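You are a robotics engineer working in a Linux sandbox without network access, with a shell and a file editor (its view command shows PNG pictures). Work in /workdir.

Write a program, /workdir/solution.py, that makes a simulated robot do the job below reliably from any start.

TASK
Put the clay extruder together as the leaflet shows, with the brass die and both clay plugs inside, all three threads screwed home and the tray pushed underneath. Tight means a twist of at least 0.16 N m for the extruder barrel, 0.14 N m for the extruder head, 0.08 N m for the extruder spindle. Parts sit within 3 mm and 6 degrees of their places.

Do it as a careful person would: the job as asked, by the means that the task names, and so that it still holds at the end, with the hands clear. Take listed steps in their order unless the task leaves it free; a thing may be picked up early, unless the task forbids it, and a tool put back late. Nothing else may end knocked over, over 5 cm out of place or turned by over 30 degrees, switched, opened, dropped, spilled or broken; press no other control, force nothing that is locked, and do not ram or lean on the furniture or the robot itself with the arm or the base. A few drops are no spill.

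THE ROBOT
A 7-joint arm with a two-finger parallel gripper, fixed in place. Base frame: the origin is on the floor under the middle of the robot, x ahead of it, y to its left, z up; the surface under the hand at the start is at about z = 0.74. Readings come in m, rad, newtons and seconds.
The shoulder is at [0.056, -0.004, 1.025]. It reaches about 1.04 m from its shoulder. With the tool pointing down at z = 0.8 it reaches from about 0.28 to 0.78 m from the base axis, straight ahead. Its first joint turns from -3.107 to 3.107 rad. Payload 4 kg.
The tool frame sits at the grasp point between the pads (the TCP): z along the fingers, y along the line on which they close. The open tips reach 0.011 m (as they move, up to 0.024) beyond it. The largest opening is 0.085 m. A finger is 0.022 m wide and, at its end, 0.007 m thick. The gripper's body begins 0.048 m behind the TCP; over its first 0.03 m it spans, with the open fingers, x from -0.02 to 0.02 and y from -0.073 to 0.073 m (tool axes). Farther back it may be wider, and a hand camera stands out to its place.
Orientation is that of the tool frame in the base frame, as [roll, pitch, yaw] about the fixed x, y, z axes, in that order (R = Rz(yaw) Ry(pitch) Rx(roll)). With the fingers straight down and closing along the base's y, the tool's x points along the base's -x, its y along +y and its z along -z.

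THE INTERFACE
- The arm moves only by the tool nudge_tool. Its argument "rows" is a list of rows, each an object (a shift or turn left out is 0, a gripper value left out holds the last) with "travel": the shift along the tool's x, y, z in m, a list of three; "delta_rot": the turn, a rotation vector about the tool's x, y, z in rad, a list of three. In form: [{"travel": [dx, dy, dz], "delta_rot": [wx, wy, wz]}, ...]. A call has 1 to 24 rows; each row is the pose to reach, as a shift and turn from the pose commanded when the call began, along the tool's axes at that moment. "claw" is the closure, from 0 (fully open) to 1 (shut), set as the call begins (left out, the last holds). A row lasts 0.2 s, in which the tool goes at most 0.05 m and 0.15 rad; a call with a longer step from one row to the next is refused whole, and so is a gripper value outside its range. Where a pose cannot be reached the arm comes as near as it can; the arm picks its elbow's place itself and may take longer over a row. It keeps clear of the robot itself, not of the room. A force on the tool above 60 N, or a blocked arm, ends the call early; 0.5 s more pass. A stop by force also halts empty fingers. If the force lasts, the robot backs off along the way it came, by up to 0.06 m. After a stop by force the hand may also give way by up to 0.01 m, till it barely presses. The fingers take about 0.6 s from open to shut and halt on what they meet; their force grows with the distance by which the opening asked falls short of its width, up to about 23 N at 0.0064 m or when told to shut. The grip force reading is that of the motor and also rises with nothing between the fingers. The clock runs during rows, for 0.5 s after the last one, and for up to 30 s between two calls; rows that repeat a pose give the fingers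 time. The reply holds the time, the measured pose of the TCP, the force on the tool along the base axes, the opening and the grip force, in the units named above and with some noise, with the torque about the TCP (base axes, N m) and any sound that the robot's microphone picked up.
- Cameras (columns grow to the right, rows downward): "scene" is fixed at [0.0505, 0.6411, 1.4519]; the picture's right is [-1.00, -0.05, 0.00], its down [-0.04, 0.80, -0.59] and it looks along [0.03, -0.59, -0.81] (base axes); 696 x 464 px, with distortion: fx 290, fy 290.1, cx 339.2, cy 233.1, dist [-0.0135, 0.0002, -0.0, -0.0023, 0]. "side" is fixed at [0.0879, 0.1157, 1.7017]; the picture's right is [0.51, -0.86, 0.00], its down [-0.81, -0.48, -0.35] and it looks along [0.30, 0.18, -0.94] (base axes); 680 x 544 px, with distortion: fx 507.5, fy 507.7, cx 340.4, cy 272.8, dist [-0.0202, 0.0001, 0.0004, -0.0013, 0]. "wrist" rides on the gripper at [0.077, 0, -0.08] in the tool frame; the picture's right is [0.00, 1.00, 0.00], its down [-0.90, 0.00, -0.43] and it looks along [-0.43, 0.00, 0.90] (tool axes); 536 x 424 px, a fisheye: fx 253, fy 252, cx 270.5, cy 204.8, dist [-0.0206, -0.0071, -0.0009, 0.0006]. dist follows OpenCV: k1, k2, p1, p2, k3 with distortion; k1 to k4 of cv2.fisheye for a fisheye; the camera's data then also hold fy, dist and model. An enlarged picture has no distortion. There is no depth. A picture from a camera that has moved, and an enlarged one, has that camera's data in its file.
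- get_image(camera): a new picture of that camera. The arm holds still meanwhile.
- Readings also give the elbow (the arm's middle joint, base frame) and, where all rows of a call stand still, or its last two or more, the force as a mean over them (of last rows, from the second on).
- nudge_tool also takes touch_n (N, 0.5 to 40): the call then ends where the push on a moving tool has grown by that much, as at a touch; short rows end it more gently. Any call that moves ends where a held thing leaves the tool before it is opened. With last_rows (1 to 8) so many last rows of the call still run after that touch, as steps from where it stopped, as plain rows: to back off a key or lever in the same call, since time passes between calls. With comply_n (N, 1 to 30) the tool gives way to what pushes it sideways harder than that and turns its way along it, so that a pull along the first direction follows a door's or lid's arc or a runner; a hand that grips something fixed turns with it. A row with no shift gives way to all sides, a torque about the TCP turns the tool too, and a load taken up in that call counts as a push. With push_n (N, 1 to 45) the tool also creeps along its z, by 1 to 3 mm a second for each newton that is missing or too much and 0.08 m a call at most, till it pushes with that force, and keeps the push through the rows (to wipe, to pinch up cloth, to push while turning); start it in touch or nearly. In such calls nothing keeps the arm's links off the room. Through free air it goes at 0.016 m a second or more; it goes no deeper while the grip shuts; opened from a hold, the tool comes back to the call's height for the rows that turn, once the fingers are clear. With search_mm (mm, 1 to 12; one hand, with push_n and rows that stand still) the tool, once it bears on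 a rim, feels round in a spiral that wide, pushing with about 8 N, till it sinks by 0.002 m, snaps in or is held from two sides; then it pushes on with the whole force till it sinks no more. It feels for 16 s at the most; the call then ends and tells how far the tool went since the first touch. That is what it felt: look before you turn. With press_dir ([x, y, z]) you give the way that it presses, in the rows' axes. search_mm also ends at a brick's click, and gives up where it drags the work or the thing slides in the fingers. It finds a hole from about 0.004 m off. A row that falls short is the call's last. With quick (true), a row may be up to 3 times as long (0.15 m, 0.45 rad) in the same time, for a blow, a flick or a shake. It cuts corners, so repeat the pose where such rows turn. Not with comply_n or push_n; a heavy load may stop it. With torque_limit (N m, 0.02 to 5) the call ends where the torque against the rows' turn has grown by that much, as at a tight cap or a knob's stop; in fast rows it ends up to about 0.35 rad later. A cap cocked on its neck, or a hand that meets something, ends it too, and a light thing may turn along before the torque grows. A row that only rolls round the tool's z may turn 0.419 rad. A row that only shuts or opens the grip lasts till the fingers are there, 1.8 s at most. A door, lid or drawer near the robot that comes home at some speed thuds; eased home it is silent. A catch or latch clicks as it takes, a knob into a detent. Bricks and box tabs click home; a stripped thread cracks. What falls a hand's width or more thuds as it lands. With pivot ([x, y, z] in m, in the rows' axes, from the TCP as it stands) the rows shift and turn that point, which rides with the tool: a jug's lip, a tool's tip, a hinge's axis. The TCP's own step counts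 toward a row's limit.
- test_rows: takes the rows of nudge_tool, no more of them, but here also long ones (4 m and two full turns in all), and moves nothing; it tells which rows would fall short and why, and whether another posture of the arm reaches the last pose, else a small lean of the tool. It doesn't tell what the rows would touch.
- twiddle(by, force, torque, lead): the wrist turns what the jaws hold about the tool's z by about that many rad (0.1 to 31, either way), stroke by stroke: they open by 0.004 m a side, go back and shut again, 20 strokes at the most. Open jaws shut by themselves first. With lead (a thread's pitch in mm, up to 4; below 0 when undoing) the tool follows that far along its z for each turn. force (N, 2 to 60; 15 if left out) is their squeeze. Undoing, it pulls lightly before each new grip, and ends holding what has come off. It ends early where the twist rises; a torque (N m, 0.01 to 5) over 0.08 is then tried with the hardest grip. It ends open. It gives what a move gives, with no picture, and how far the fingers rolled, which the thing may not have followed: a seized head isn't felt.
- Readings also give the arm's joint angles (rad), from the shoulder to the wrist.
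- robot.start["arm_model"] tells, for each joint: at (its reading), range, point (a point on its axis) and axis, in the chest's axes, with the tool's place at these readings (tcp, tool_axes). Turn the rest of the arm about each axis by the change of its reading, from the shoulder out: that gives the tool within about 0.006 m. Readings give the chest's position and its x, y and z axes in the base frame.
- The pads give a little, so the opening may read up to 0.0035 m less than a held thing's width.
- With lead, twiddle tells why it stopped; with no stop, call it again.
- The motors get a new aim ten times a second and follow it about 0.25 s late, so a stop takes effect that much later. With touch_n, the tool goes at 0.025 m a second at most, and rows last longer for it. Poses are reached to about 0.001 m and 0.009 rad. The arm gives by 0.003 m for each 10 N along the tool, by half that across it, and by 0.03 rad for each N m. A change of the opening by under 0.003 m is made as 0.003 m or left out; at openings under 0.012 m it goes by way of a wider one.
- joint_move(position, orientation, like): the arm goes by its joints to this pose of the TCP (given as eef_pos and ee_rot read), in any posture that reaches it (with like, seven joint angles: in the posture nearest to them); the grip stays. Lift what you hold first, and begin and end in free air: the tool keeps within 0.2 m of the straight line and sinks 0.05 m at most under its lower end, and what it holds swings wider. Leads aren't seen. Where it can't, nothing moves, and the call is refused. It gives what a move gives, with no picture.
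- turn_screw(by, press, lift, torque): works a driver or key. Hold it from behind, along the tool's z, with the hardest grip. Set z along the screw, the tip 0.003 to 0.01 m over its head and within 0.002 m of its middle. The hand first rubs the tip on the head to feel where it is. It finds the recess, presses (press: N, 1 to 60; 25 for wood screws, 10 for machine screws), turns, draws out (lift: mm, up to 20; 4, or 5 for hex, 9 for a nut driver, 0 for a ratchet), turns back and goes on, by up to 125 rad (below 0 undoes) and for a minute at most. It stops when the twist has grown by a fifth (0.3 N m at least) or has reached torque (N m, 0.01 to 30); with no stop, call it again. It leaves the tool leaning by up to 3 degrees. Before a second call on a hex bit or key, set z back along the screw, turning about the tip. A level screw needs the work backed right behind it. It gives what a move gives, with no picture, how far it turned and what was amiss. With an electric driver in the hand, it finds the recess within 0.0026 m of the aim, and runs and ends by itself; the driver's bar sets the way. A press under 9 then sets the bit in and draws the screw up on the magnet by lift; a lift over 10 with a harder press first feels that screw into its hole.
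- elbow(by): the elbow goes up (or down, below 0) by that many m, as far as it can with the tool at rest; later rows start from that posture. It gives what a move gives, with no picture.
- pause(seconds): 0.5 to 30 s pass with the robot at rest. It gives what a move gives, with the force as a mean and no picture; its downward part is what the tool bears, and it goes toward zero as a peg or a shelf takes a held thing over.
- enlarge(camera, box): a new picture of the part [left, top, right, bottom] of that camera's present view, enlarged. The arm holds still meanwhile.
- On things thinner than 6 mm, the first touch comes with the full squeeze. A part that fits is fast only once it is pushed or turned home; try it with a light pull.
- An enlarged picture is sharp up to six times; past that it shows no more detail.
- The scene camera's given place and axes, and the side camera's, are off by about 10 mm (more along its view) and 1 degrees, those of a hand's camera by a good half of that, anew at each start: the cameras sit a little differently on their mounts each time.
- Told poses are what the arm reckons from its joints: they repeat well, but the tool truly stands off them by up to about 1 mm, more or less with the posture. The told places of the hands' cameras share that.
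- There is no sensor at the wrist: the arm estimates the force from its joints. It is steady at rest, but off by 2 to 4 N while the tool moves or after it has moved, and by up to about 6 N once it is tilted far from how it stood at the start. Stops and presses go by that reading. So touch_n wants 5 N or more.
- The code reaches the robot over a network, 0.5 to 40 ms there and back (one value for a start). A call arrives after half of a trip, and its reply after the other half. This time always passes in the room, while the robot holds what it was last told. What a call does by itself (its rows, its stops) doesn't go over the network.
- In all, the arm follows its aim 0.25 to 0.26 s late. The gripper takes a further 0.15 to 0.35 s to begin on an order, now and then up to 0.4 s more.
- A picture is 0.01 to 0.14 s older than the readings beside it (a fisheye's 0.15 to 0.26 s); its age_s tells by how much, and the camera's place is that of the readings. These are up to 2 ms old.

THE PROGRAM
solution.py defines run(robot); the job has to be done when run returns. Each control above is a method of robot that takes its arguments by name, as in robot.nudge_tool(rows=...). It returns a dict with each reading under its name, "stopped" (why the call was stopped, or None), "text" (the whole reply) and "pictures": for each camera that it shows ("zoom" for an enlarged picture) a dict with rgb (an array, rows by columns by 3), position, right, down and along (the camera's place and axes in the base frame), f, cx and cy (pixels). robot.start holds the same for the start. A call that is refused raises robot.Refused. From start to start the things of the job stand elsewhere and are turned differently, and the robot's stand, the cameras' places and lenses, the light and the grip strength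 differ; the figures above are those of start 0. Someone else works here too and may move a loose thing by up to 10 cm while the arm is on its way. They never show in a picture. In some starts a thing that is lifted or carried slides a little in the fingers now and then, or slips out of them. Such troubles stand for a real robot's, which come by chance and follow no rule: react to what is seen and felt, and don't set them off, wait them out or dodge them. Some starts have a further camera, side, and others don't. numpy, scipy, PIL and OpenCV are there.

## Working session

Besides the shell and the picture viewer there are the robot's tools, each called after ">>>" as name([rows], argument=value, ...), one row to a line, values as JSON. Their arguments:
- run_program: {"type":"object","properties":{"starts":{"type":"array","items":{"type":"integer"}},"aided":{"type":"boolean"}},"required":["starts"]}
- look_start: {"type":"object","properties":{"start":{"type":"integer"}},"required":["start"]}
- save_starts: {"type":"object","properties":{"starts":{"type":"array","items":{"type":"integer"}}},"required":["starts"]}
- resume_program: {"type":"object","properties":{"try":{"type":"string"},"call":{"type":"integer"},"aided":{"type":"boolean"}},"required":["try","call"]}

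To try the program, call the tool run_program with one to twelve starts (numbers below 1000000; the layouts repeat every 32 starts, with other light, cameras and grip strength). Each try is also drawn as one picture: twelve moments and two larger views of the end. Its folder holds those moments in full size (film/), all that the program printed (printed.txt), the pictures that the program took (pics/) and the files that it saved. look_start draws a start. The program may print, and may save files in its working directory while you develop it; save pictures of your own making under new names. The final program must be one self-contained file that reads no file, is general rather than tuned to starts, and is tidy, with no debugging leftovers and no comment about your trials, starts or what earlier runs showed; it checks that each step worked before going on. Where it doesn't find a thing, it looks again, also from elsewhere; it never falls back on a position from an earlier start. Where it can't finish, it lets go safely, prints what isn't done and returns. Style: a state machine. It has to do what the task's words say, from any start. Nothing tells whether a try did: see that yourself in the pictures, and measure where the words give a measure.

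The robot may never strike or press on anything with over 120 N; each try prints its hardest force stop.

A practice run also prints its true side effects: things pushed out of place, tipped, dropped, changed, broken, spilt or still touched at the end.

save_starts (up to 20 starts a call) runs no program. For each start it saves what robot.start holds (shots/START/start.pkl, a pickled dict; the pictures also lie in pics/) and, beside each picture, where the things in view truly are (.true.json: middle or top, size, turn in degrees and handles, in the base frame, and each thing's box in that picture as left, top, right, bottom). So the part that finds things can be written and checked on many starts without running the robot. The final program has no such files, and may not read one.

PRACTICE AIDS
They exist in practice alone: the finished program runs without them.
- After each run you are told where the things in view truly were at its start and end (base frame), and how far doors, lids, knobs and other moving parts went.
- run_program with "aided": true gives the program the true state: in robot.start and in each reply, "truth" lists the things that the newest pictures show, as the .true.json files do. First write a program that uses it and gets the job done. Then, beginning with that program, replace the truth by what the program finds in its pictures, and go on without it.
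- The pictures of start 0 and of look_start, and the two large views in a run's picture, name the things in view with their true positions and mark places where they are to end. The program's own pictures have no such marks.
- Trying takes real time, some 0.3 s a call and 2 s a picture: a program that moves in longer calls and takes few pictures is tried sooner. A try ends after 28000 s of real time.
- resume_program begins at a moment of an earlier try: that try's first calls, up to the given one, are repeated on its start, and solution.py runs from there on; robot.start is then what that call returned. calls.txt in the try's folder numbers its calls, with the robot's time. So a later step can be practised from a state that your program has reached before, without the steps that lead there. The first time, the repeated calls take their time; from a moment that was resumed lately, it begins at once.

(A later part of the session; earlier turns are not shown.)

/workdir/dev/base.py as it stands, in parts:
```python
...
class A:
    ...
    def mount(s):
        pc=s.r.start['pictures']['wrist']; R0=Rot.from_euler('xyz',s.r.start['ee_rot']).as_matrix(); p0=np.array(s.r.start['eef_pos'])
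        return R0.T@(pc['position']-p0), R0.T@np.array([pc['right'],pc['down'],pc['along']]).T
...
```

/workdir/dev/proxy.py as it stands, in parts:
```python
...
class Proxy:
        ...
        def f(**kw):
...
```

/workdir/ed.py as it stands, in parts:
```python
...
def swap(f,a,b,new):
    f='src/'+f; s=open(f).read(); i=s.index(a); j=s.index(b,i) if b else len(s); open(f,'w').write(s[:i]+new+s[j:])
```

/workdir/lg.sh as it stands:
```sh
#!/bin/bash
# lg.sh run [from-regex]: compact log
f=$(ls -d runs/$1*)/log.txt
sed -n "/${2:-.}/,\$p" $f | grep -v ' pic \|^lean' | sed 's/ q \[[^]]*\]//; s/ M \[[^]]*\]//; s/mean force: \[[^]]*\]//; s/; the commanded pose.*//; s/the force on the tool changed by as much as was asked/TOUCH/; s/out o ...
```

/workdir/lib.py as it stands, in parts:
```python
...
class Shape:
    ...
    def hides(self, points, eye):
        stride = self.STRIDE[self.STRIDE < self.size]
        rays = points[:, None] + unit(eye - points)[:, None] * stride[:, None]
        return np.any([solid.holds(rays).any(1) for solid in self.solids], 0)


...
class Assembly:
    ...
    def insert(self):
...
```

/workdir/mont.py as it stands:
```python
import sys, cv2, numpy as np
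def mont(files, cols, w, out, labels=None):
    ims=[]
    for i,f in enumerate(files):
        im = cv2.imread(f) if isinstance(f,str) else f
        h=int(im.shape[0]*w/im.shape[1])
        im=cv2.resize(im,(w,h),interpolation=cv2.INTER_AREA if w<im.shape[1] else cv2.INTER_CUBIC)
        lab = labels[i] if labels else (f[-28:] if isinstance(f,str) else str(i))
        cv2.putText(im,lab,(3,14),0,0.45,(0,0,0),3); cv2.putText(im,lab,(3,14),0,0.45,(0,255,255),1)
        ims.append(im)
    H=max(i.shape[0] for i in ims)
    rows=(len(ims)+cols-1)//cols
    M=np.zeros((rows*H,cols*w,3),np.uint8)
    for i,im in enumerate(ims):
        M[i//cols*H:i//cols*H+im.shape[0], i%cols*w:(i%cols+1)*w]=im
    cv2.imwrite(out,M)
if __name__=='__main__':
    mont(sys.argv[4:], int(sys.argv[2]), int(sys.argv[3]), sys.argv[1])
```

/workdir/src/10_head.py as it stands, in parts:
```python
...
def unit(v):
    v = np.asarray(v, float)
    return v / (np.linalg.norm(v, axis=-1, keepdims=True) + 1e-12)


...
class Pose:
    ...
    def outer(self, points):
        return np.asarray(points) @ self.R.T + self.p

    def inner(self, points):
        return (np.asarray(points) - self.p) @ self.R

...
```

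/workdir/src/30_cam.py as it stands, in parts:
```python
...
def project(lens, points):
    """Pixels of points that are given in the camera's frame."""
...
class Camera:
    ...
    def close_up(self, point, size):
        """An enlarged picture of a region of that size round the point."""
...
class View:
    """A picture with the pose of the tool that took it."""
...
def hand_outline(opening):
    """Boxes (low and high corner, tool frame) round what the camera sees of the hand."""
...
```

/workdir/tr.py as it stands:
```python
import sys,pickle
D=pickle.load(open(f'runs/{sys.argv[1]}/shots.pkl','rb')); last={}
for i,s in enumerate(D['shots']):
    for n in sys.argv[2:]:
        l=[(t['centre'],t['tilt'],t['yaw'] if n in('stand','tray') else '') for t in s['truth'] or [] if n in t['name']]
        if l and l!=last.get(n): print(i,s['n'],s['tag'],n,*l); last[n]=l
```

```bash
cd /workdir && ls runs/014_start224/fit_01[12]* ; python3 - <<'E'
import cv2,glob
from mont import mont
fs=sorted(glob.glob('runs/014_start227/fit_007[46]*'))+sorted(glob.glob('runs/014_start224/fit_012[0-6]*'))
fs=[f for f in fs if f.endswith('_1.jpg')]+sorted(glob.glob('runs/014_start227/fit_0424*_1.jpg'))+sorted(glob.glob('runs/014_start227/fit_042[5-9]*_1.jpg'))
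print(fs)
mont(fs[:8],4,330,'v/a.png')
E
cat src/30_cam.py src/35_fit.py src/45_look.py
```

```text
runs/014_start224/fit_0112_1.jpg
runs/014_start224/fit_0117_1.jpg
runs/014_start224/fit_0117_2.jpg
runs/014_start224/fit_0121_1.jpg
runs/014_start224/fit_0121_2.jpg
runs/014_start224/fit_0122_1.jpg
runs/014_start224/fit_0124_1.jpg
runs/014_start224/fit_0126_1.jpg
runs/014_start224/fit_0126_2.jpg
['runs/014_start227/fit_0074_1.jpg', 'runs/014_start227/fit_0076_1.jpg', 'runs/014_start224/fit_0121_1.jpg', 'runs/014_start224/fit_0122_1.jpg', 'runs/014_start224/fit_0124_1.jpg', 'runs/014_start224/fit_0126_1.jpg', 'runs/014_start227/fit_0424_1.jpg', 'runs/014_start227/fit_0426_1.jpg', 'runs/014_start227/fit_0427_1.jpg']


# ---------------------------------------------------------------- the hand's camera

def picture_pose(picture):
    return Pose.of(picture["position"], np.array(picture["along"]), np.array(picture["right"]))


def project(lens, points):
    """Pixels of points that are given in the camera's frame."""
    x, y, z = np.moveaxis(np.asarray(points), -1, 0)
    if lens.get("model") == "fisheye":
        radius = np.hypot(x, y) + 1e-12
        theta = np.arctan2(radius, z)
        scale = theta * np.polyval([*lens["dist"][::-1], 1], theta ** 2) / radius
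    else:
        scale = 1 / np.maximum(z, 1e-6)
    return np.stack([lens["cx"] + lens["f"] * scale * x,
                     lens["cy"] + lens.get("fy", lens["f"]) * scale * y], -1)


class Camera:
    """The wrist camera. Its mount is the camera's pose in the tool's frame."""

    def __init__(self, arm):
        self.arm = arm
        self.lens = arm.robot.get_image(camera="wrist")["pictures"]["wrist"]
        self.told_mount = arm.pose.inverse() @ picture_pose(self.lens)
        self.mount = self.told_mount
        self.load = []      # (shape, pose in the tool's frame) of what the hand holds

    def wide(self):
        return View(self, self.arm.robot.get_image(camera="wrist")["pictures"]["wrist"])

    def close_up(self, point, size):
        """An enlarged picture of a region of that size round the point."""
        seen = (self.arm.pose @ self.mount).inner(point)
        height, width = self.lens["rgb"].shape[:2]
        half = np.clip(size / 2 * self.lens["f"] / np.linalg.norm(seen), 40, height / 2 - 1)
        u, v = np.clip(project(self.lens, seen), half, [width - half, height - half])
        box = [int(u - half), int(v - half), int(u + half), int(v + half)]
        return View(self, self.arm.robot.enlarge(camera="wrist", box=box)["pictures"]["zoom"])


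class View:
    """A picture with the pose of the tool that took it."""

    def __init__(self, camera, picture):
        self.camera = camera
        self.lens = picture
        self.rgb = picture["rgb"]
        self.told = picture_pose(picture)
        self.tool = camera.arm.pose
        self.opening = camera.arm.width
        self.load = [(shape, self.tool @ hold) for shape, hold in camera.load]
        self.smooth = cv2.GaussianBlur(self.rgb.astype(np.float32), (0, 0), 0.8)

    @property
    def eye(self):
        """The camera's pose, corrected by what is known of its mount."""
        return self.told @ self.camera.told_mount.inverse() @ self.camera.mount

    def pixels(self, points):
        return project(self.lens, self.eye.inner(points))

    def shows(self, points, margin=3):
        """Which points are in the picture and not behind the hand."""
        u, v = self.pixels(points).T
        height, width = self.rgb.shape[:2]
        seen = (u > margin) & (u < width - margin) & (v > margin) & (v < height - margin)
        seen &= unit(self.tool.inner(points) - self.camera.mount.p) @ self.camera.mount.z > 0.53
        start = self.tool.inner(points)
        ray = self.camera.mount.p - start + 1e-9
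        for low, high in hand_outline(self.opening):
            a, b = (low - start) / ray, (high - start) / ray
            enter, leave = np.minimum(a, b).max(1), np.maximum(a, b).min(1)
            seen &= ~((enter < leave) & (leave > 0) & (enter < 1))
        return seen

    def edges(self, shape, pose, beside=(), most=1200):
        """The shape's visible edge points (its own frame), their pixels and normals."""
        eye = self.eye.p
        lines = shape.outline(pose.inner(eye))
        lines = lines[::len(lines) // most + 1]
        lines = lines[self.shows(pose.outer(lines[:, :3]))]
        for other, place in [(shape, pose), *beside, *self.load]:
            lines = lines[~other.hides(place.inner(pose.outer(lines[:, :3])), place.inner(eye))]
        pixels = self.pixels(pose.outer(lines[:, :3]))
        along = unit(self.pixels(pose.outer(lines[:, :3] + 0.1 * MM * lines[:, 3:])) - pixels)
        return lines[:, :3], pixels, along[:, ::-1] * [1, -1]

    def sample(self, pixels, image=None):
        maps = np.asarray(pixels, np.float32)
        return cv2.remap(self.smooth if image is None else image, maps[..., 0], maps[..., 1],
                         cv2.INTER_LINEAR, borderMode=cv2.BORDER_REPLICATE)

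    def nearest_edges(self, pixels, normals, reach):
        """For each pixel: how far along its normal the likeliest edge lies, and its weight."""
        steps = np.arange(-np.ceil(reach) - 2, np.ceil(reach) + 2.1, 0.5)
        line = pixels[:, None] + normals[:, None] * steps[:, None]
        along = 2 * normals[:, None, ::-1] * [1, -1]
        left, middle, right = (self.sample(line + k * along) for k in (-1, 0, 1))
        mean = (left + middle + right) / 3
        slope = np.linalg.norm(mean[:, 2:] - mean[:, :-2], axis=2)
        askew = np.linalg.norm(right - left, axis=2)[:, 2:-2] / 4
        before, here, after = slope[:, :-2], slope[:, 1:-1], slope[:, 2:]
        offset = steps[2:-2] + 0.25 * (before - after) / np.minimum(before - 2 * here + after, -1e-6)
        weight = here ** 2 / (here ** 2 + 3.5 ** 2) * np.clip(1.3 - 2 * askew / (here + 1e-6), 0, 1)
        weight *= (here >= before) & (here > after)
        merit = weight * here ** 0.25 * np.exp(-np.minimum((offset / reach) ** 2, 50))
        pick = np.arange(len(pixels)), merit.argmax(1)
        return np.clip(offset[pick], -3 * reach, 3 * reach), weight[pick]


def fingertip(opening):
    """How far the fingertips reach beyond the TCP."""
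    return np.sqrt((57.1 * MM) ** 2 - (opening / 2 - 4.9 * MM) ** 2) - 32.5 * MM


def hand_outline(opening):
    """Boxes (low and high corner, tool frame) round what the camera sees of the hand."""
    y, tip = opening / 2, fingertip(opening)
    halves = [([-0.0125, y - 0.001, tip - 0.04], [0.0125, y + 0.011, tip + 0.001]),
              ([-0.015, y + 0.004, tip - 0.055], [0.015, y + 0.022, tip - 0.018]),
              ([-0.021, 0.0, -0.09], [0.021, 0.075, tip - 0.042])]
    return [(np.array(low) * [1, side, 1], np.array(high) * [1, side, 1])
            for low, high in halves for side in (1, -1)]


# ---------------------------------------------------------------- fitting shapes to edges

@dataclass
class Fit:
    pose: Pose
    support: float = 0.0    # the share of the shape's visible edges that the picture shows
    merit: float = -1e3     # grows with the length of the edges shown, falls with that of the others


def spread(shift, tilt, frame=np.eye(3)):
    """Stiffness of a prior that lets a pose go by these shifts (mm) and turns (degrees)."""
    both = np.kron(np.eye(2), frame)
    return both @ np.diag(1 / np.r_[np.array(shift) * MM, np.array(tilt) * DEG] ** 2) @ both.T


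def grid(reach, first=(1, 0, 0), second=(0, 1, 0)):
    """Shifts in a plane, up to the reach."""
    steps = np.linspace(-reach, reach, 2 * min(round(reach / (0.8 * MM)), 20) + 1)
    u, v = (a.reshape(-1, 1) for a in np.meshgrid(steps, steps))
    return (u * first + v * second)[(u * u + v * v).ravel() <= 1.05 * reach ** 2]


def nudged(pose, change, centre):
    R = turn(change[3:])
    return Pose(centre + R @ (pose.p - centre) + change[:3], R @ pose.R)


def edge_field(view, blur):
    """Per pixel, the doubled direction of the edge there, fading where there is none."""
    gx, gy = (cv2.Sobel(view.smooth, cv2.CV_32F, *d, scale=1 / 8) for d in ((1, 0), (0, 1)))
    xx, xy, yy = (cv2.GaussianBlur((a * b).sum(2), (0, 0), 1.0)
                  for a, b in ((gx, gx), (gx, gy), (gy, gy)))
    return cv2.GaussianBlur(np.dstack([xx - yy, 2 * xy]) / (xx + yy + 16)[..., None], (0, 0), blur)


def search(shape, view, guesses, shifts, beside=()):
    """The guesses, each moved by the shift that suits it best, the likeliest first."""
    centre = guesses[0].outer(shape.middle)
    scale = view.lens["f"] / np.linalg.norm(centre - view.eye.p)
    lines = edge_field(view, max(0.7, 0.4 * scale * np.linalg.norm(shifts[0] - shifts[1 % len(shifts)])))
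    ranked = []
    for guess in guesses:
        _, pixels, normals = view.edges(shape, guess, beside, 300)
        if len(pixels) < 12:
            continue
        (nx, ny), centre = normals.T, guess.outer(shape.middle)
        moves = view.pixels(centre + shifts) - view.pixels(centre)
        found = view.sample(pixels[None] + moves[:, None], lines)
        score = (found[..., 0] * (nx * nx - ny * ny) + found[..., 1] * 2 * nx * ny).mean(1)
        ranked.append((score.max(), guess.shifted(shifts[score.argmax()])))
    return [pose for _, pose in sorted(ranked, key=lambda entry: -entry[0])]


def refine(shape, view, pose, prior, beside=(), anchor=None, reaches=(1.6, 1.1, 0.8, 0.55, 0.4, 0.3)):
    """Draws the shape's edges onto the picture's; the prior holds the pose to the anchor."""
    anchor = anchor or pose
    scale = view.lens["f"] / np.linalg.norm(pose.outer(shape.middle) - view.eye.p)
    for reach in np.maximum(np.array(reaches) * MM * scale, 1.2):
        points, pixels, normals = view.edges(shape, pose, beside)
        if len(points) < 20:
            return Fit(pose)
        centre = pose.outer(shape.middle)
        J = np.column_stack([
            ((view.pixels(nudged(pose, 1e-5 * d, centre).outer(points)) - pixels) * normals).sum(1)
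            for d in np.eye(6)]) / 1e-5
        offset, weight = view.nearest_edges(pixels, normals, reach)
        drift = np.r_[centre - anchor.outer(shape.middle), rotvec(pose.R @ anchor.R.T)]
        change = np.zeros(6)
        for _ in range(3):
            trust = 0.15 * weight * np.clip(1 - ((offset - J @ change) / (1.6 * reach)) ** 2, 0, 1) ** 2
            change = np.linalg.solve(J.T @ (J * trust[:, None]) + prior,
                                     J.T @ (trust * offset) - prior @ drift)
        pose = nudged(pose, change, centre)
    hits = weight * np.exp(-((offset - J @ change) / reach) ** 2)
    _, cell = np.unique(pixels // (2 * MM * scale) @ [1, 1e4], return_inverse=True)
    shown = ndimage.maximum(hits, cell, np.arange(cell.max() + 1))
    drift += change
    return Fit(pose, hits.mean(), np.sum(shown - 0.4) - 0.4 * min(drift @ prior @ drift, 50))


def fit_shape(shape, view, guesses, shifts, prior, beside=(), tries=4):
    fits = [refine(shape, view, pose, prior, beside)
            for pose in search(shape, view, guesses, shifts, beside)[:tries]]
    return max(fits, key=lambda fit: fit.merit, default=Fit(guesses[0]))


# ---------------------------------------------------------------- finding a thing's pose

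def resting_guesses(scene, kind, eye, spot):
    """The poses in which a thing can lie with its patch of colour in line with eye and spot."""
    patch = UP * 61 * MM if kind.shape is SPINDLE else kind.shape.middle
    guesses = []
    for tilt in kind.rests:
        if tilt % 180:
            ways = range(0, 360, 6 if kind.shape.size > 0.075 else 24 if tilt < 30 else 15)
        else:
            ways = range(0, kind.period, 5) or [0]
        for way in ways:
            pose = spun(way * DEG) @ pitched(tilt * DEG) @ spun(30 * DEG)
            height = spot[2]
            for _ in range(2):
                point = eye + (spot - eye) * (height - eye[2]) / (spot[2] - eye[2])
                pose = scene.resting(kind.shape, Pose(point - pose.R @ patch, pose.R))
                height = pose.outer(patch)[2]
            guesses.append(pose)
    return guesses


def find_pose(scene, kind, view, eye, spot, beside=()):
    """The best fit of a thing that lies somehow near the line from the eye to the spot."""
    reach = 6 * MM + 0.16 * kind.shape.size
    guesses = search(kind.shape, view, resting_guesses(scene, kind, eye, spot), grid(reach), beside)
    level = [pose for sign in (1, -1) for pose in [p for p in guesses if sign * p.z[2] > 0.999][:1]]
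    fits = []
    for pose in level + [pose for pose in guesses[:5] if pose not in level]:
        flat = pose in level
        prior = spread([5, 5, 1.5], [1, 1, 5]) if flat else spread([5, 5, 2.5], [6, 6, 6])
        fit = refine(kind.shape, view, scene.resting(kind.shape, pose), prior, beside)
        fits.append(replace(fit, merit=fit.merit + 3 * flat))
    return max(fits, key=lambda fit: fit.merit, default=Fit(Pose(spot)))


def calibrate(camera, views, spot, stack=()):
    """Finds the camera's true mount, and the stand's pose, from several views of the stand."""
    points = STAND.points[::25]

    def unknowns(x):
        return nudged(camera.told_mount, x[:6], camera.told_mount.p), Pose(np.r_[x[6:8], TABLE_Z]) @ spun(x[8])

    def misfit(x):
        mount, pose = unknowns(x)
        errors = [unit((tool @ mount).inner(pose.outer(points))) - seen for tool, seen in sights]
        return np.r_[np.ravel(errors) / 0.01, x[:3] / (8 * MM), x[3:6] / (0.7 * DEG)]

    def sight(view, stand, turns, depths, reach):
        guesses = [(stand @ spun(angle * DEG)).shifted(depth * MM * unit(stand.p - view.eye.p))
                   for angle in turns for depth in depths]
        return fit_shape(STAND, view, guesses, grid(reach), spread([6, 6, 8], [1, 1, 2]),
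                         [(kind.shape, stand.shifted(height * MM * UP)) for kind, height in stack])

    camera.mount = camera.told_mount
    rough = max((sight(view, Pose(np.r_[spot[:2], TABLE_Z]), range(0, 180, 4), (-24, -8, 8, 24), 0.04)
                 for view in views[:2]), key=lambda fit: fit.merit).pose
    x = np.r_[np.zeros(6), rough.p[:2], bearing(rough.x)]
    for turns, depths, reach in (((0, -2, 2), range(-36, 37, 6), 0.03), ((0,), (0,), 6 * MM), ((0,), (0,), 3 * MM)):
        ways = [[sight(view, unknowns(x)[1] @ spun(flip), turns, depths, reach) for view in views]
                for flip in (0, np.pi)]
        flip = np.argmax([sum(fit.merit for fit in fits) for fits in ways])
        log('calibrate', np.round([[fit.support for fit in fits] for fits in ways], 2).tolist())
        x[8] += flip * np.pi
        sights = [(view.told @ camera.told_mount.inverse(), unit(view.eye.inner(fit.pose.outer(points))))
                  for view, fit in zip(views, ways[flip]) if fit.support > 0.45]
        if len(sights) < 3:
            raise Setback("the stand is not seen well enough to measure it")
        x = least_squares(misfit, x, loss="soft_l1", x_scale=0.01).x
        camera.mount = unknowns(x)[0]
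    return unknowns(x)[1]
```

View /workdir/v/a.png

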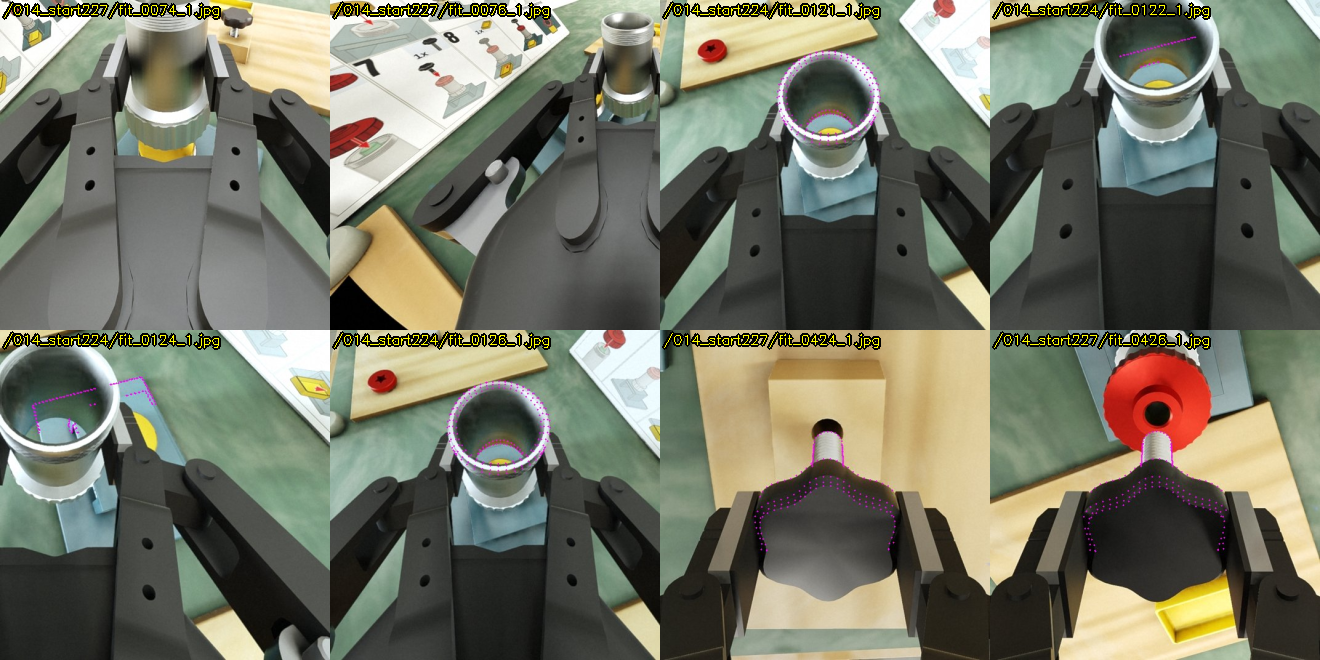

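```bash
cd /workdir && sed -n '/^#430 /,/^#440 /p;/^#455 /,/^#464 /p' runs/014_start227/log.txt | grep '^#' | sed 's/ M \[[^]]*\]//; s/mean force: \[[^]]*\]//' | cut -c1-220;  ./lg.sh 014_start224 'INSERT spindle' 200 | grep -v '^CKPT' | head -50 | grep 'twidd\|insert\|check\|SETB\|=='; python3 tr.py 014_start227 spindle | tail -5;  python3 tr.py 014_start224 spindle | tail -5; cat measure.py | head -40
```

```text
#430 919.4/1401 nudge 2  [554.7 376.7 976.3] F [2.1, 0.2, -2.8] w42.3 g23 q [ 0.53  0.84 -0.34  0.84  0.26  1.48  1.12] 
#431 920.4/1402 nudge 2  [556.4 377.  976.4] F [0.9, 0.5, -2.7] w42.3 g23 q [ 0.53  0.84 -0.34  0.83  0.26  1.49  1.13] 
#432 922.1/1406 nudge 6 {'touch_n': 7.0} [555.6 376.3 967.6] F [1.5, -1.8, -2.3] w42.8 g24 q [ 0.52  0.84 -0.34  0.86  0.27  1.46  1.12] 
#433 945.8/1457 twidd 0 {'by': 6.9, 'lead': 1.5, 'torque': 0.14} [555.3 375.8 965. ] F [2.9, 0.4, -1.6] w63.7 g0 q [ 0.81  0.84  0.41  0.87 -0.3   1.48 -2.35]  | fingers rolled: 6.894 | strokes: 3
#434 949.2/1461 nudge 23  [555.6 376.2 963.6] F [4.0, 1.0, -1.9] w63.7 g0 q [ 1.06  1.27  1.9   0.88 -1.53  2.01 -3.06] out of reach, approached as far as the arm can: row 10 (row 10: joint 6, 7 at its end (1 is at the s
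#435 950.1/1461 nudge 2  [556.4 376.9 962.2] F [4.2, 1.3, -2.3] w63.7 g0 q [ 1.06  1.27  1.9   0.88 -1.53  2.01 -3.06] 
#436 951.1/1462 nudge 2  [556.6 376.5 961.8] F [4.0, 1.3, -2.3] w63.7 g0 q [ 1.06  1.26  1.87  0.88 -1.5   1.99 -3.06] 
#437 952.0/1463 nudge 2  [557.1 375.9 961.8] F [3.9, 0.9, -2.5] w63.7 g0 q [ 1.06  1.25  1.84  0.88 -1.48  1.98 -3.06] 
#438 952.9/1464 elbow 0 {'by': 0.3} [557.  375.9 961.8] F [3.8, 0.9, -2.3] w63.7 g0 q [ 1.06  1.25  1.84  0.88 -1.48  1.98 -3.06] out of reach, approached as far as the arm can: row 1
#439 1009.5/1559 twidd 0 {'by': 6.9, 'lead': 1.5, 'torque': 0.14} [542.4 407.8 952.8] F [4.0, -0.5, -1.3] w0.0 g14 q [ 0.85  0.87  0.42  0.85 -0.33  1.47  1.44]  | fingers rolled: 4.538 | strokes: 3 | stopped: the grip s
#440 1011.3/1562 nudge 2 {'claw': 0.332} [542.7 407.3 953.2] F [5.2, 0.0, -2.5] w56.8 g0 q [ 0.85  0.87  0.42  0.85 -0.33  1.47  1.44] 
#455 1031.5/1582 nudge 10 {'touch_n': 7.0} [556.4 376.1 958.5] F [3.2, -1.3, -0.8] w56.8 g0 q [ 0.74  0.84  0.24  0.87 -0.18  1.46  1.29] 
#456 1032.4/1583 nudge 2  [556.5 376.1 958.8] F [3.6, -1.1, -0.8] w56.8 g0 q [ 0.74  0.83  0.24  0.87 -0.18  1.46  1.29] 
#457 1056.4/1633 twidd 0 {'by': 6.9, 'lead': 1.5, 'torque': 0.14} [556.  377.1 956.7] F [2.8, 0.3, -2.3] w66.5 g0 q [ 0.87  0.87  0.6   0.88 -0.44  1.49 -2.33]  | fingers rolled: 6.894 | strokes: 3
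#458 1059.6/1636 nudge 23  [556.  376.7 957. ] F [2.0, 0.0, 0.7] w66.5 g0 q [ 1.07  1.26  1.85  0.9  -1.48  1.98 -3.06] out of reach, approached as far as the arm can: row 10 (row 10: joint 7 at its end (1 is at the shou
#459 1060.7/1637 nudge 2  [556.2 377.6 957.1] F [1.9, -0.5, -0.4] w66.5 g0 q [ 1.06  1.27  1.87  0.9  -1.51  1.99 -3.06] 
#460 1061.8/1638 nudge 2  [556.5 378.1 956.7] F [3.1, -0.4, -1.7] w66.5 g0 q [ 1.07  1.25  1.82  0.89 -1.46  1.96 -3.06] 
#461 1062.9/1639 nudge 2  [558.6 376.3 957.5] F [3.8, 1.1, -3.3] w66.5 g0 q [ 1.04  1.31  1.98  0.89 -1.62  2.05 -3.06] 
#462 1063.8/1640 elbow 0 {'by': 0.3} [558.6 376.4 957.9] F [3.6, 1.2, -3.5] w66.5 g0 q [ 1.04  1.31  1.98  0.89 -1.62  2.05 -3.06] out of reach, approached as far as the arm can: row 1
#463 1108.3/1716 twidd 0 {'by': 6.9, 'lead': 1.5, 'torque': 0.14} [556.6 376.8 943.2] F [3.0, -1.7, -2.3] w65.1 g0 q [ 1.01  0.98  1.03  0.92 -0.79  1.58 -0.74]  | fingers rolled: 4.363 | strokes: 4 | stopped: the twist 
#464 1109.5/1717 nudge 2 {'claw': 0.166} [556.6 376.8 943.2] F [3.3, -1.7, -2.7] w71.3 g0 q [ 1.01  0.98  1.03  0.92 -0.79  1.58 -0.74] 
== INSERT spindle
insert spindle foot 153.95582178693257 lowest 153 [-0.7 -0.5 2.9]
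== SCREW spindle
#266 611.9/973 twidd 0 {'by': 6.9, 'lead': 1.5, 'torque': 0.14} [429. 398.5 964.8] F [0.2, 1.1, -1.1] w63.5 g0 | fingers rolled: 6.894 | strokes: 3
#272 668.6/1064 twidd 0 {'by': 6.9, 'lead': 1.5, 'torque': 0.14} [429.4 399.1 953.5] F [-0.5, 1.9, -0.8] w67.3 g0 | fingers rolled: 6.894 | strokes: 4
#277 700.5/1119 twidd 0 {'by': 6.9, 'lead': 1.5, 'torque': 0.14} [429.8 397.9 959. ] F [-0.1, 1.0, -2.1] w67.3 g0 | fingers rolled: 6.894 | strokes: 3
#283 742.3/1184 twidd 0 {'by': 6.9, 'lead': 1.5, 'torque': 0.14} [395.8 406.7 950.1] F [-0.8, 1.0, -0.2] w0.0 g16 | fingers rolled: 0.192 | strokes: 1 | stopped: the grip shut on nothing
SETBACK the spindle did not come tight
== RECOVER spindle
== CHECK spindle
check spindle 0.62 40 foot 146.36 seat 144 tilt 0.3 [ 0.1 -0.3]
== REGRIP spindle
== SCREW spindle
#300 785.0/1243 twidd 0 {'by': 6.9, 'lead': 1.5, 'torque': 0.14} [429.5 400.1 955.6] F [-0.2, 1.6, 0.4] w67.3 g0 | fingers rolled: 3.438 | strokes: 3 | stopped: the twist at the wrist rose to the torq
125 426 INSERT spindle spindle ([0.555, 0.377, 0.963], 0, '')
127 448 RECOVER spindle spindle ([0.556, 0.377, 0.924], 0, '')
130 470 CHECK spindle spindle ([0.557, 0.377, 0.918], 0, '')
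133 482 RECOVER tray spindle ([0.525, 0.406, 0.918], 0, '')
134 486 RECOVER tray spindle ([0.529, 0.406, 0.918], 0, '')
82 327 RECOVER tray spindle ([0.43, 0.4, 0.918], 0, '')
83 331 RECOVER tray spindle ([0.429, 0.402, 0.918], 0, '')
96 370 RECOVER tray spindle ([0.405, 0.417, 0.918], 0, '')
107 396 RECOVER tray spindle ([0.364, 0.381, 0.93], 17, '')
108 399 RECOVER tray spindle ([0.404, 0.418, 0.918], 0, '')
from data import *; from mont import mont
from scipy.optimize import least_squares
def nudge(P,d): return Pose(P.p+d[:3],turn(d[3:6])@P.R)
def draw(v,shape,pose,scale=2,beside=(),crop=True):
    pts,px,nm=v.edges(shape,pose,beside); im=cv2.resize(v.rgb[:,:,::-1],None,fx=scale,fy=scale,interpolation=cv2.INTER_CUBIC)
    if len(px):
        off,w=v.nearest_edges(px,nm,2)
        for p,o,ww in zip(px,off,w):
            cv2.circle(im,tuple(np.round((p+.5)*scale-.5).astype(int)),2 if scale>1 else 1,(255,0,0) if abs(o)<1.5 and ww>.4 else (255,0,255),-1)
        if crop:
            c=((px.min(0)+px.max(0))/2*scale).astype(int); h=int((px.max(0)-px.min(0)).max()*scale/2)+20
            im=cv2.copyMakeBorder(im,h,h,h,h,0)[c[1]:c[1]+2*h,c[0]:c[0]+2*h].copy()
    return im
def measure(make,par,pose,views,cam,free,mount=False,reaches=(12,8,5,3,2,2,1.5,1.5),fixpose=(),slop=True):
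    """par: dict of dims; free: names"""
    par=dict(par); npose=6
    for v in views:
        if not hasattr(v,'dx'): v.dx=np.zeros(2)
    sh=make(par)
    for v in views:
        pts,px,nm=v.edges(sh,pose); g=np.stack(np.meshgrid(np.arange(-12,12.1,1),np.arange(-12,12.1,1)),-1).reshape(-1,1,2)
        q=px[None]+g; sl=np.linalg.norm(v.sample(q+nm*.5)-v.sample(q-nm*.5),axis=2); v.dx=g[np.argmax((sl/(sl+10)).sum(1)),0]
    for reach in reaches:
        shape=make(par); data=[]
        dsh=[make({**par,k:par[k]+1e-3}) for k in free]
        A=[];b=[];W=[];nv=len(views)
        for iv,v in enumerate(views):
            eye=pose.inner(v.eye.p); L=shape.outline(eye)
            keep=v.shows(pose.outer(L[:,:3]))&~shape.hides(L[:,:3],eye)
            pts=L[keep,:3]; px=v.pixels(pose.outer(pts)); al=unit(v.pixels(pose.outer(pts+1e-4*L[keep,3:]))-px); nm=al[:,::-1]*[1,-1]
            off,w=v.nearest_edges(px+v.dx,nm,reach); w=w*np.clip(1-(off/(1.5*reach))**2,0,1)**2
            J=[]
            for k in range(6):
                d=np.zeros(6); d[k]=1e-5; J.append(((v.pixels(nudge(pose,d).outer(pts))-px)*nm).sum(1)/1e-5*1e-3*(1 if k<3 else 17.45))
            m0=cam.mount
            for k in range(6):
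                d=np.zeros(6); d[k]=1e-5; cam.mount=nudge(m0,d); J.append(((v.pixels(pose.outer(pts))-px)*nm).sum(1)/1e-5*1e-3*(1 if k<3 else 17.45)); cam.mount=m0
            for s2 in dsh:
                L2=s2.outline(eye)
                J.append(((v.pixels(pose.outer(L2[keep,:3]))-px)*nm).sum(1)/1e-3 if len(L2)==len(L) else 0*off)
```

```bash
cd /workdir && python3 - <<'E'
import cv2,glob
from mont import mont
fs=['runs/014_start227/'+f for f in ['fit_0479_1.jpg','fit_0566_1.jpg','fit_0567_1.jpg']]+sorted(glob.glob('runs/014_start227/fit_047[3-5]_1.jpg'))
print(fs)
mont(fs,2,560,'v/a.png')
E
```

```text
['runs/014_start227/fit_0479_1.jpg', 'runs/014_start227/fit_0566_1.jpg', 'runs/014_start227/fit_0567_1.jpg', 'runs/014_start227/fit_0474_1.jpg']
```

View /workdir/v/a.png

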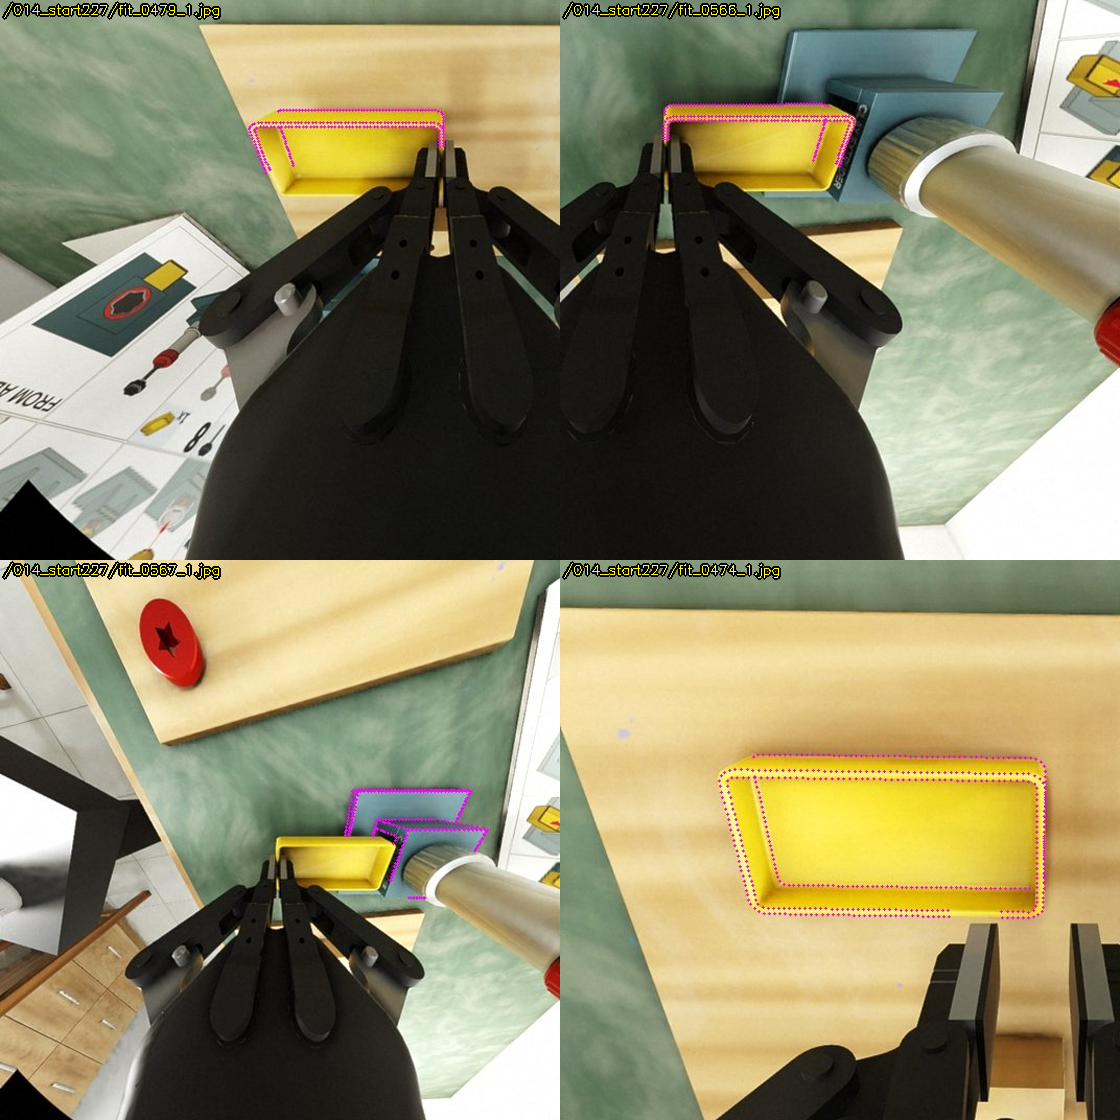

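```bash
cd /workdir && cat ed.py && cat > /tmp/e1.py <<'E'
import sys; sys.path.insert(0,'/workdir')
from ed import *

# ---- camera visibility
swap('30_cam', '    def wide(self):', '    def close_up(', '''    def sees(self, tool, points):
        """Which points would be in view, and not behind the hand, with the tool at that pose."""
        start = tool.inner(points)
        ray = self.mount.p - start + 1e-9
        seen = (unit(-ray) @ self.mount.z > 0.53) & (project(self.lens, self.mount.inner(start))[:, 1] > 0)
        for low, high in hand_outline(self.arm.width):
            a, b = (low - start) / ray, (high - start) / ray
            enter, leave = np.minimum(a, b).max(1), np.maximum(a, b).min(1)
            seen &= ~((enter < leave) & (leave > 0) & (enter < 1))
        return seen

    def hidden(self, tool, points, hiders=()):
        """Which points would be behind the load or one of the (shape, pose) hiders."""
        eye, behind = tool.outer(self.mount.p), np.zeros(len(points), bool)
        for shape, pose in [*hiders, *((shape, tool @ hold) for shape, hold in self.load)]:
            behind |= shape.hides(pose.inner(points), pose.inner(eye))
        return behind

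    def wide(self):
        return View(self, self.arm.robot.get_image(camera="wrist")["pictures"]["wrist"])

''')
E
sed -n 1,200p src/47_chart.py | grep -n 'shows\|opening'
```

```text
def sub(f,a,b):
    f='src/'+f; s=open(f).read(); assert s.count(a)==1,(f,s.count(a),a); open(f,'w').write(s.replace(a,b))
def swap(f,a,b,new):
    f='src/'+f; s=open(f).read(); i=s.index(a); j=s.index(b,i) if b else len(s); open(f,'w').write(s[:i]+new+s[j:])
67:        seen[seen] = view.shows(self.GRID[seen])
91:        """Whether the view shows nothing but table or wood at all these points."""
```

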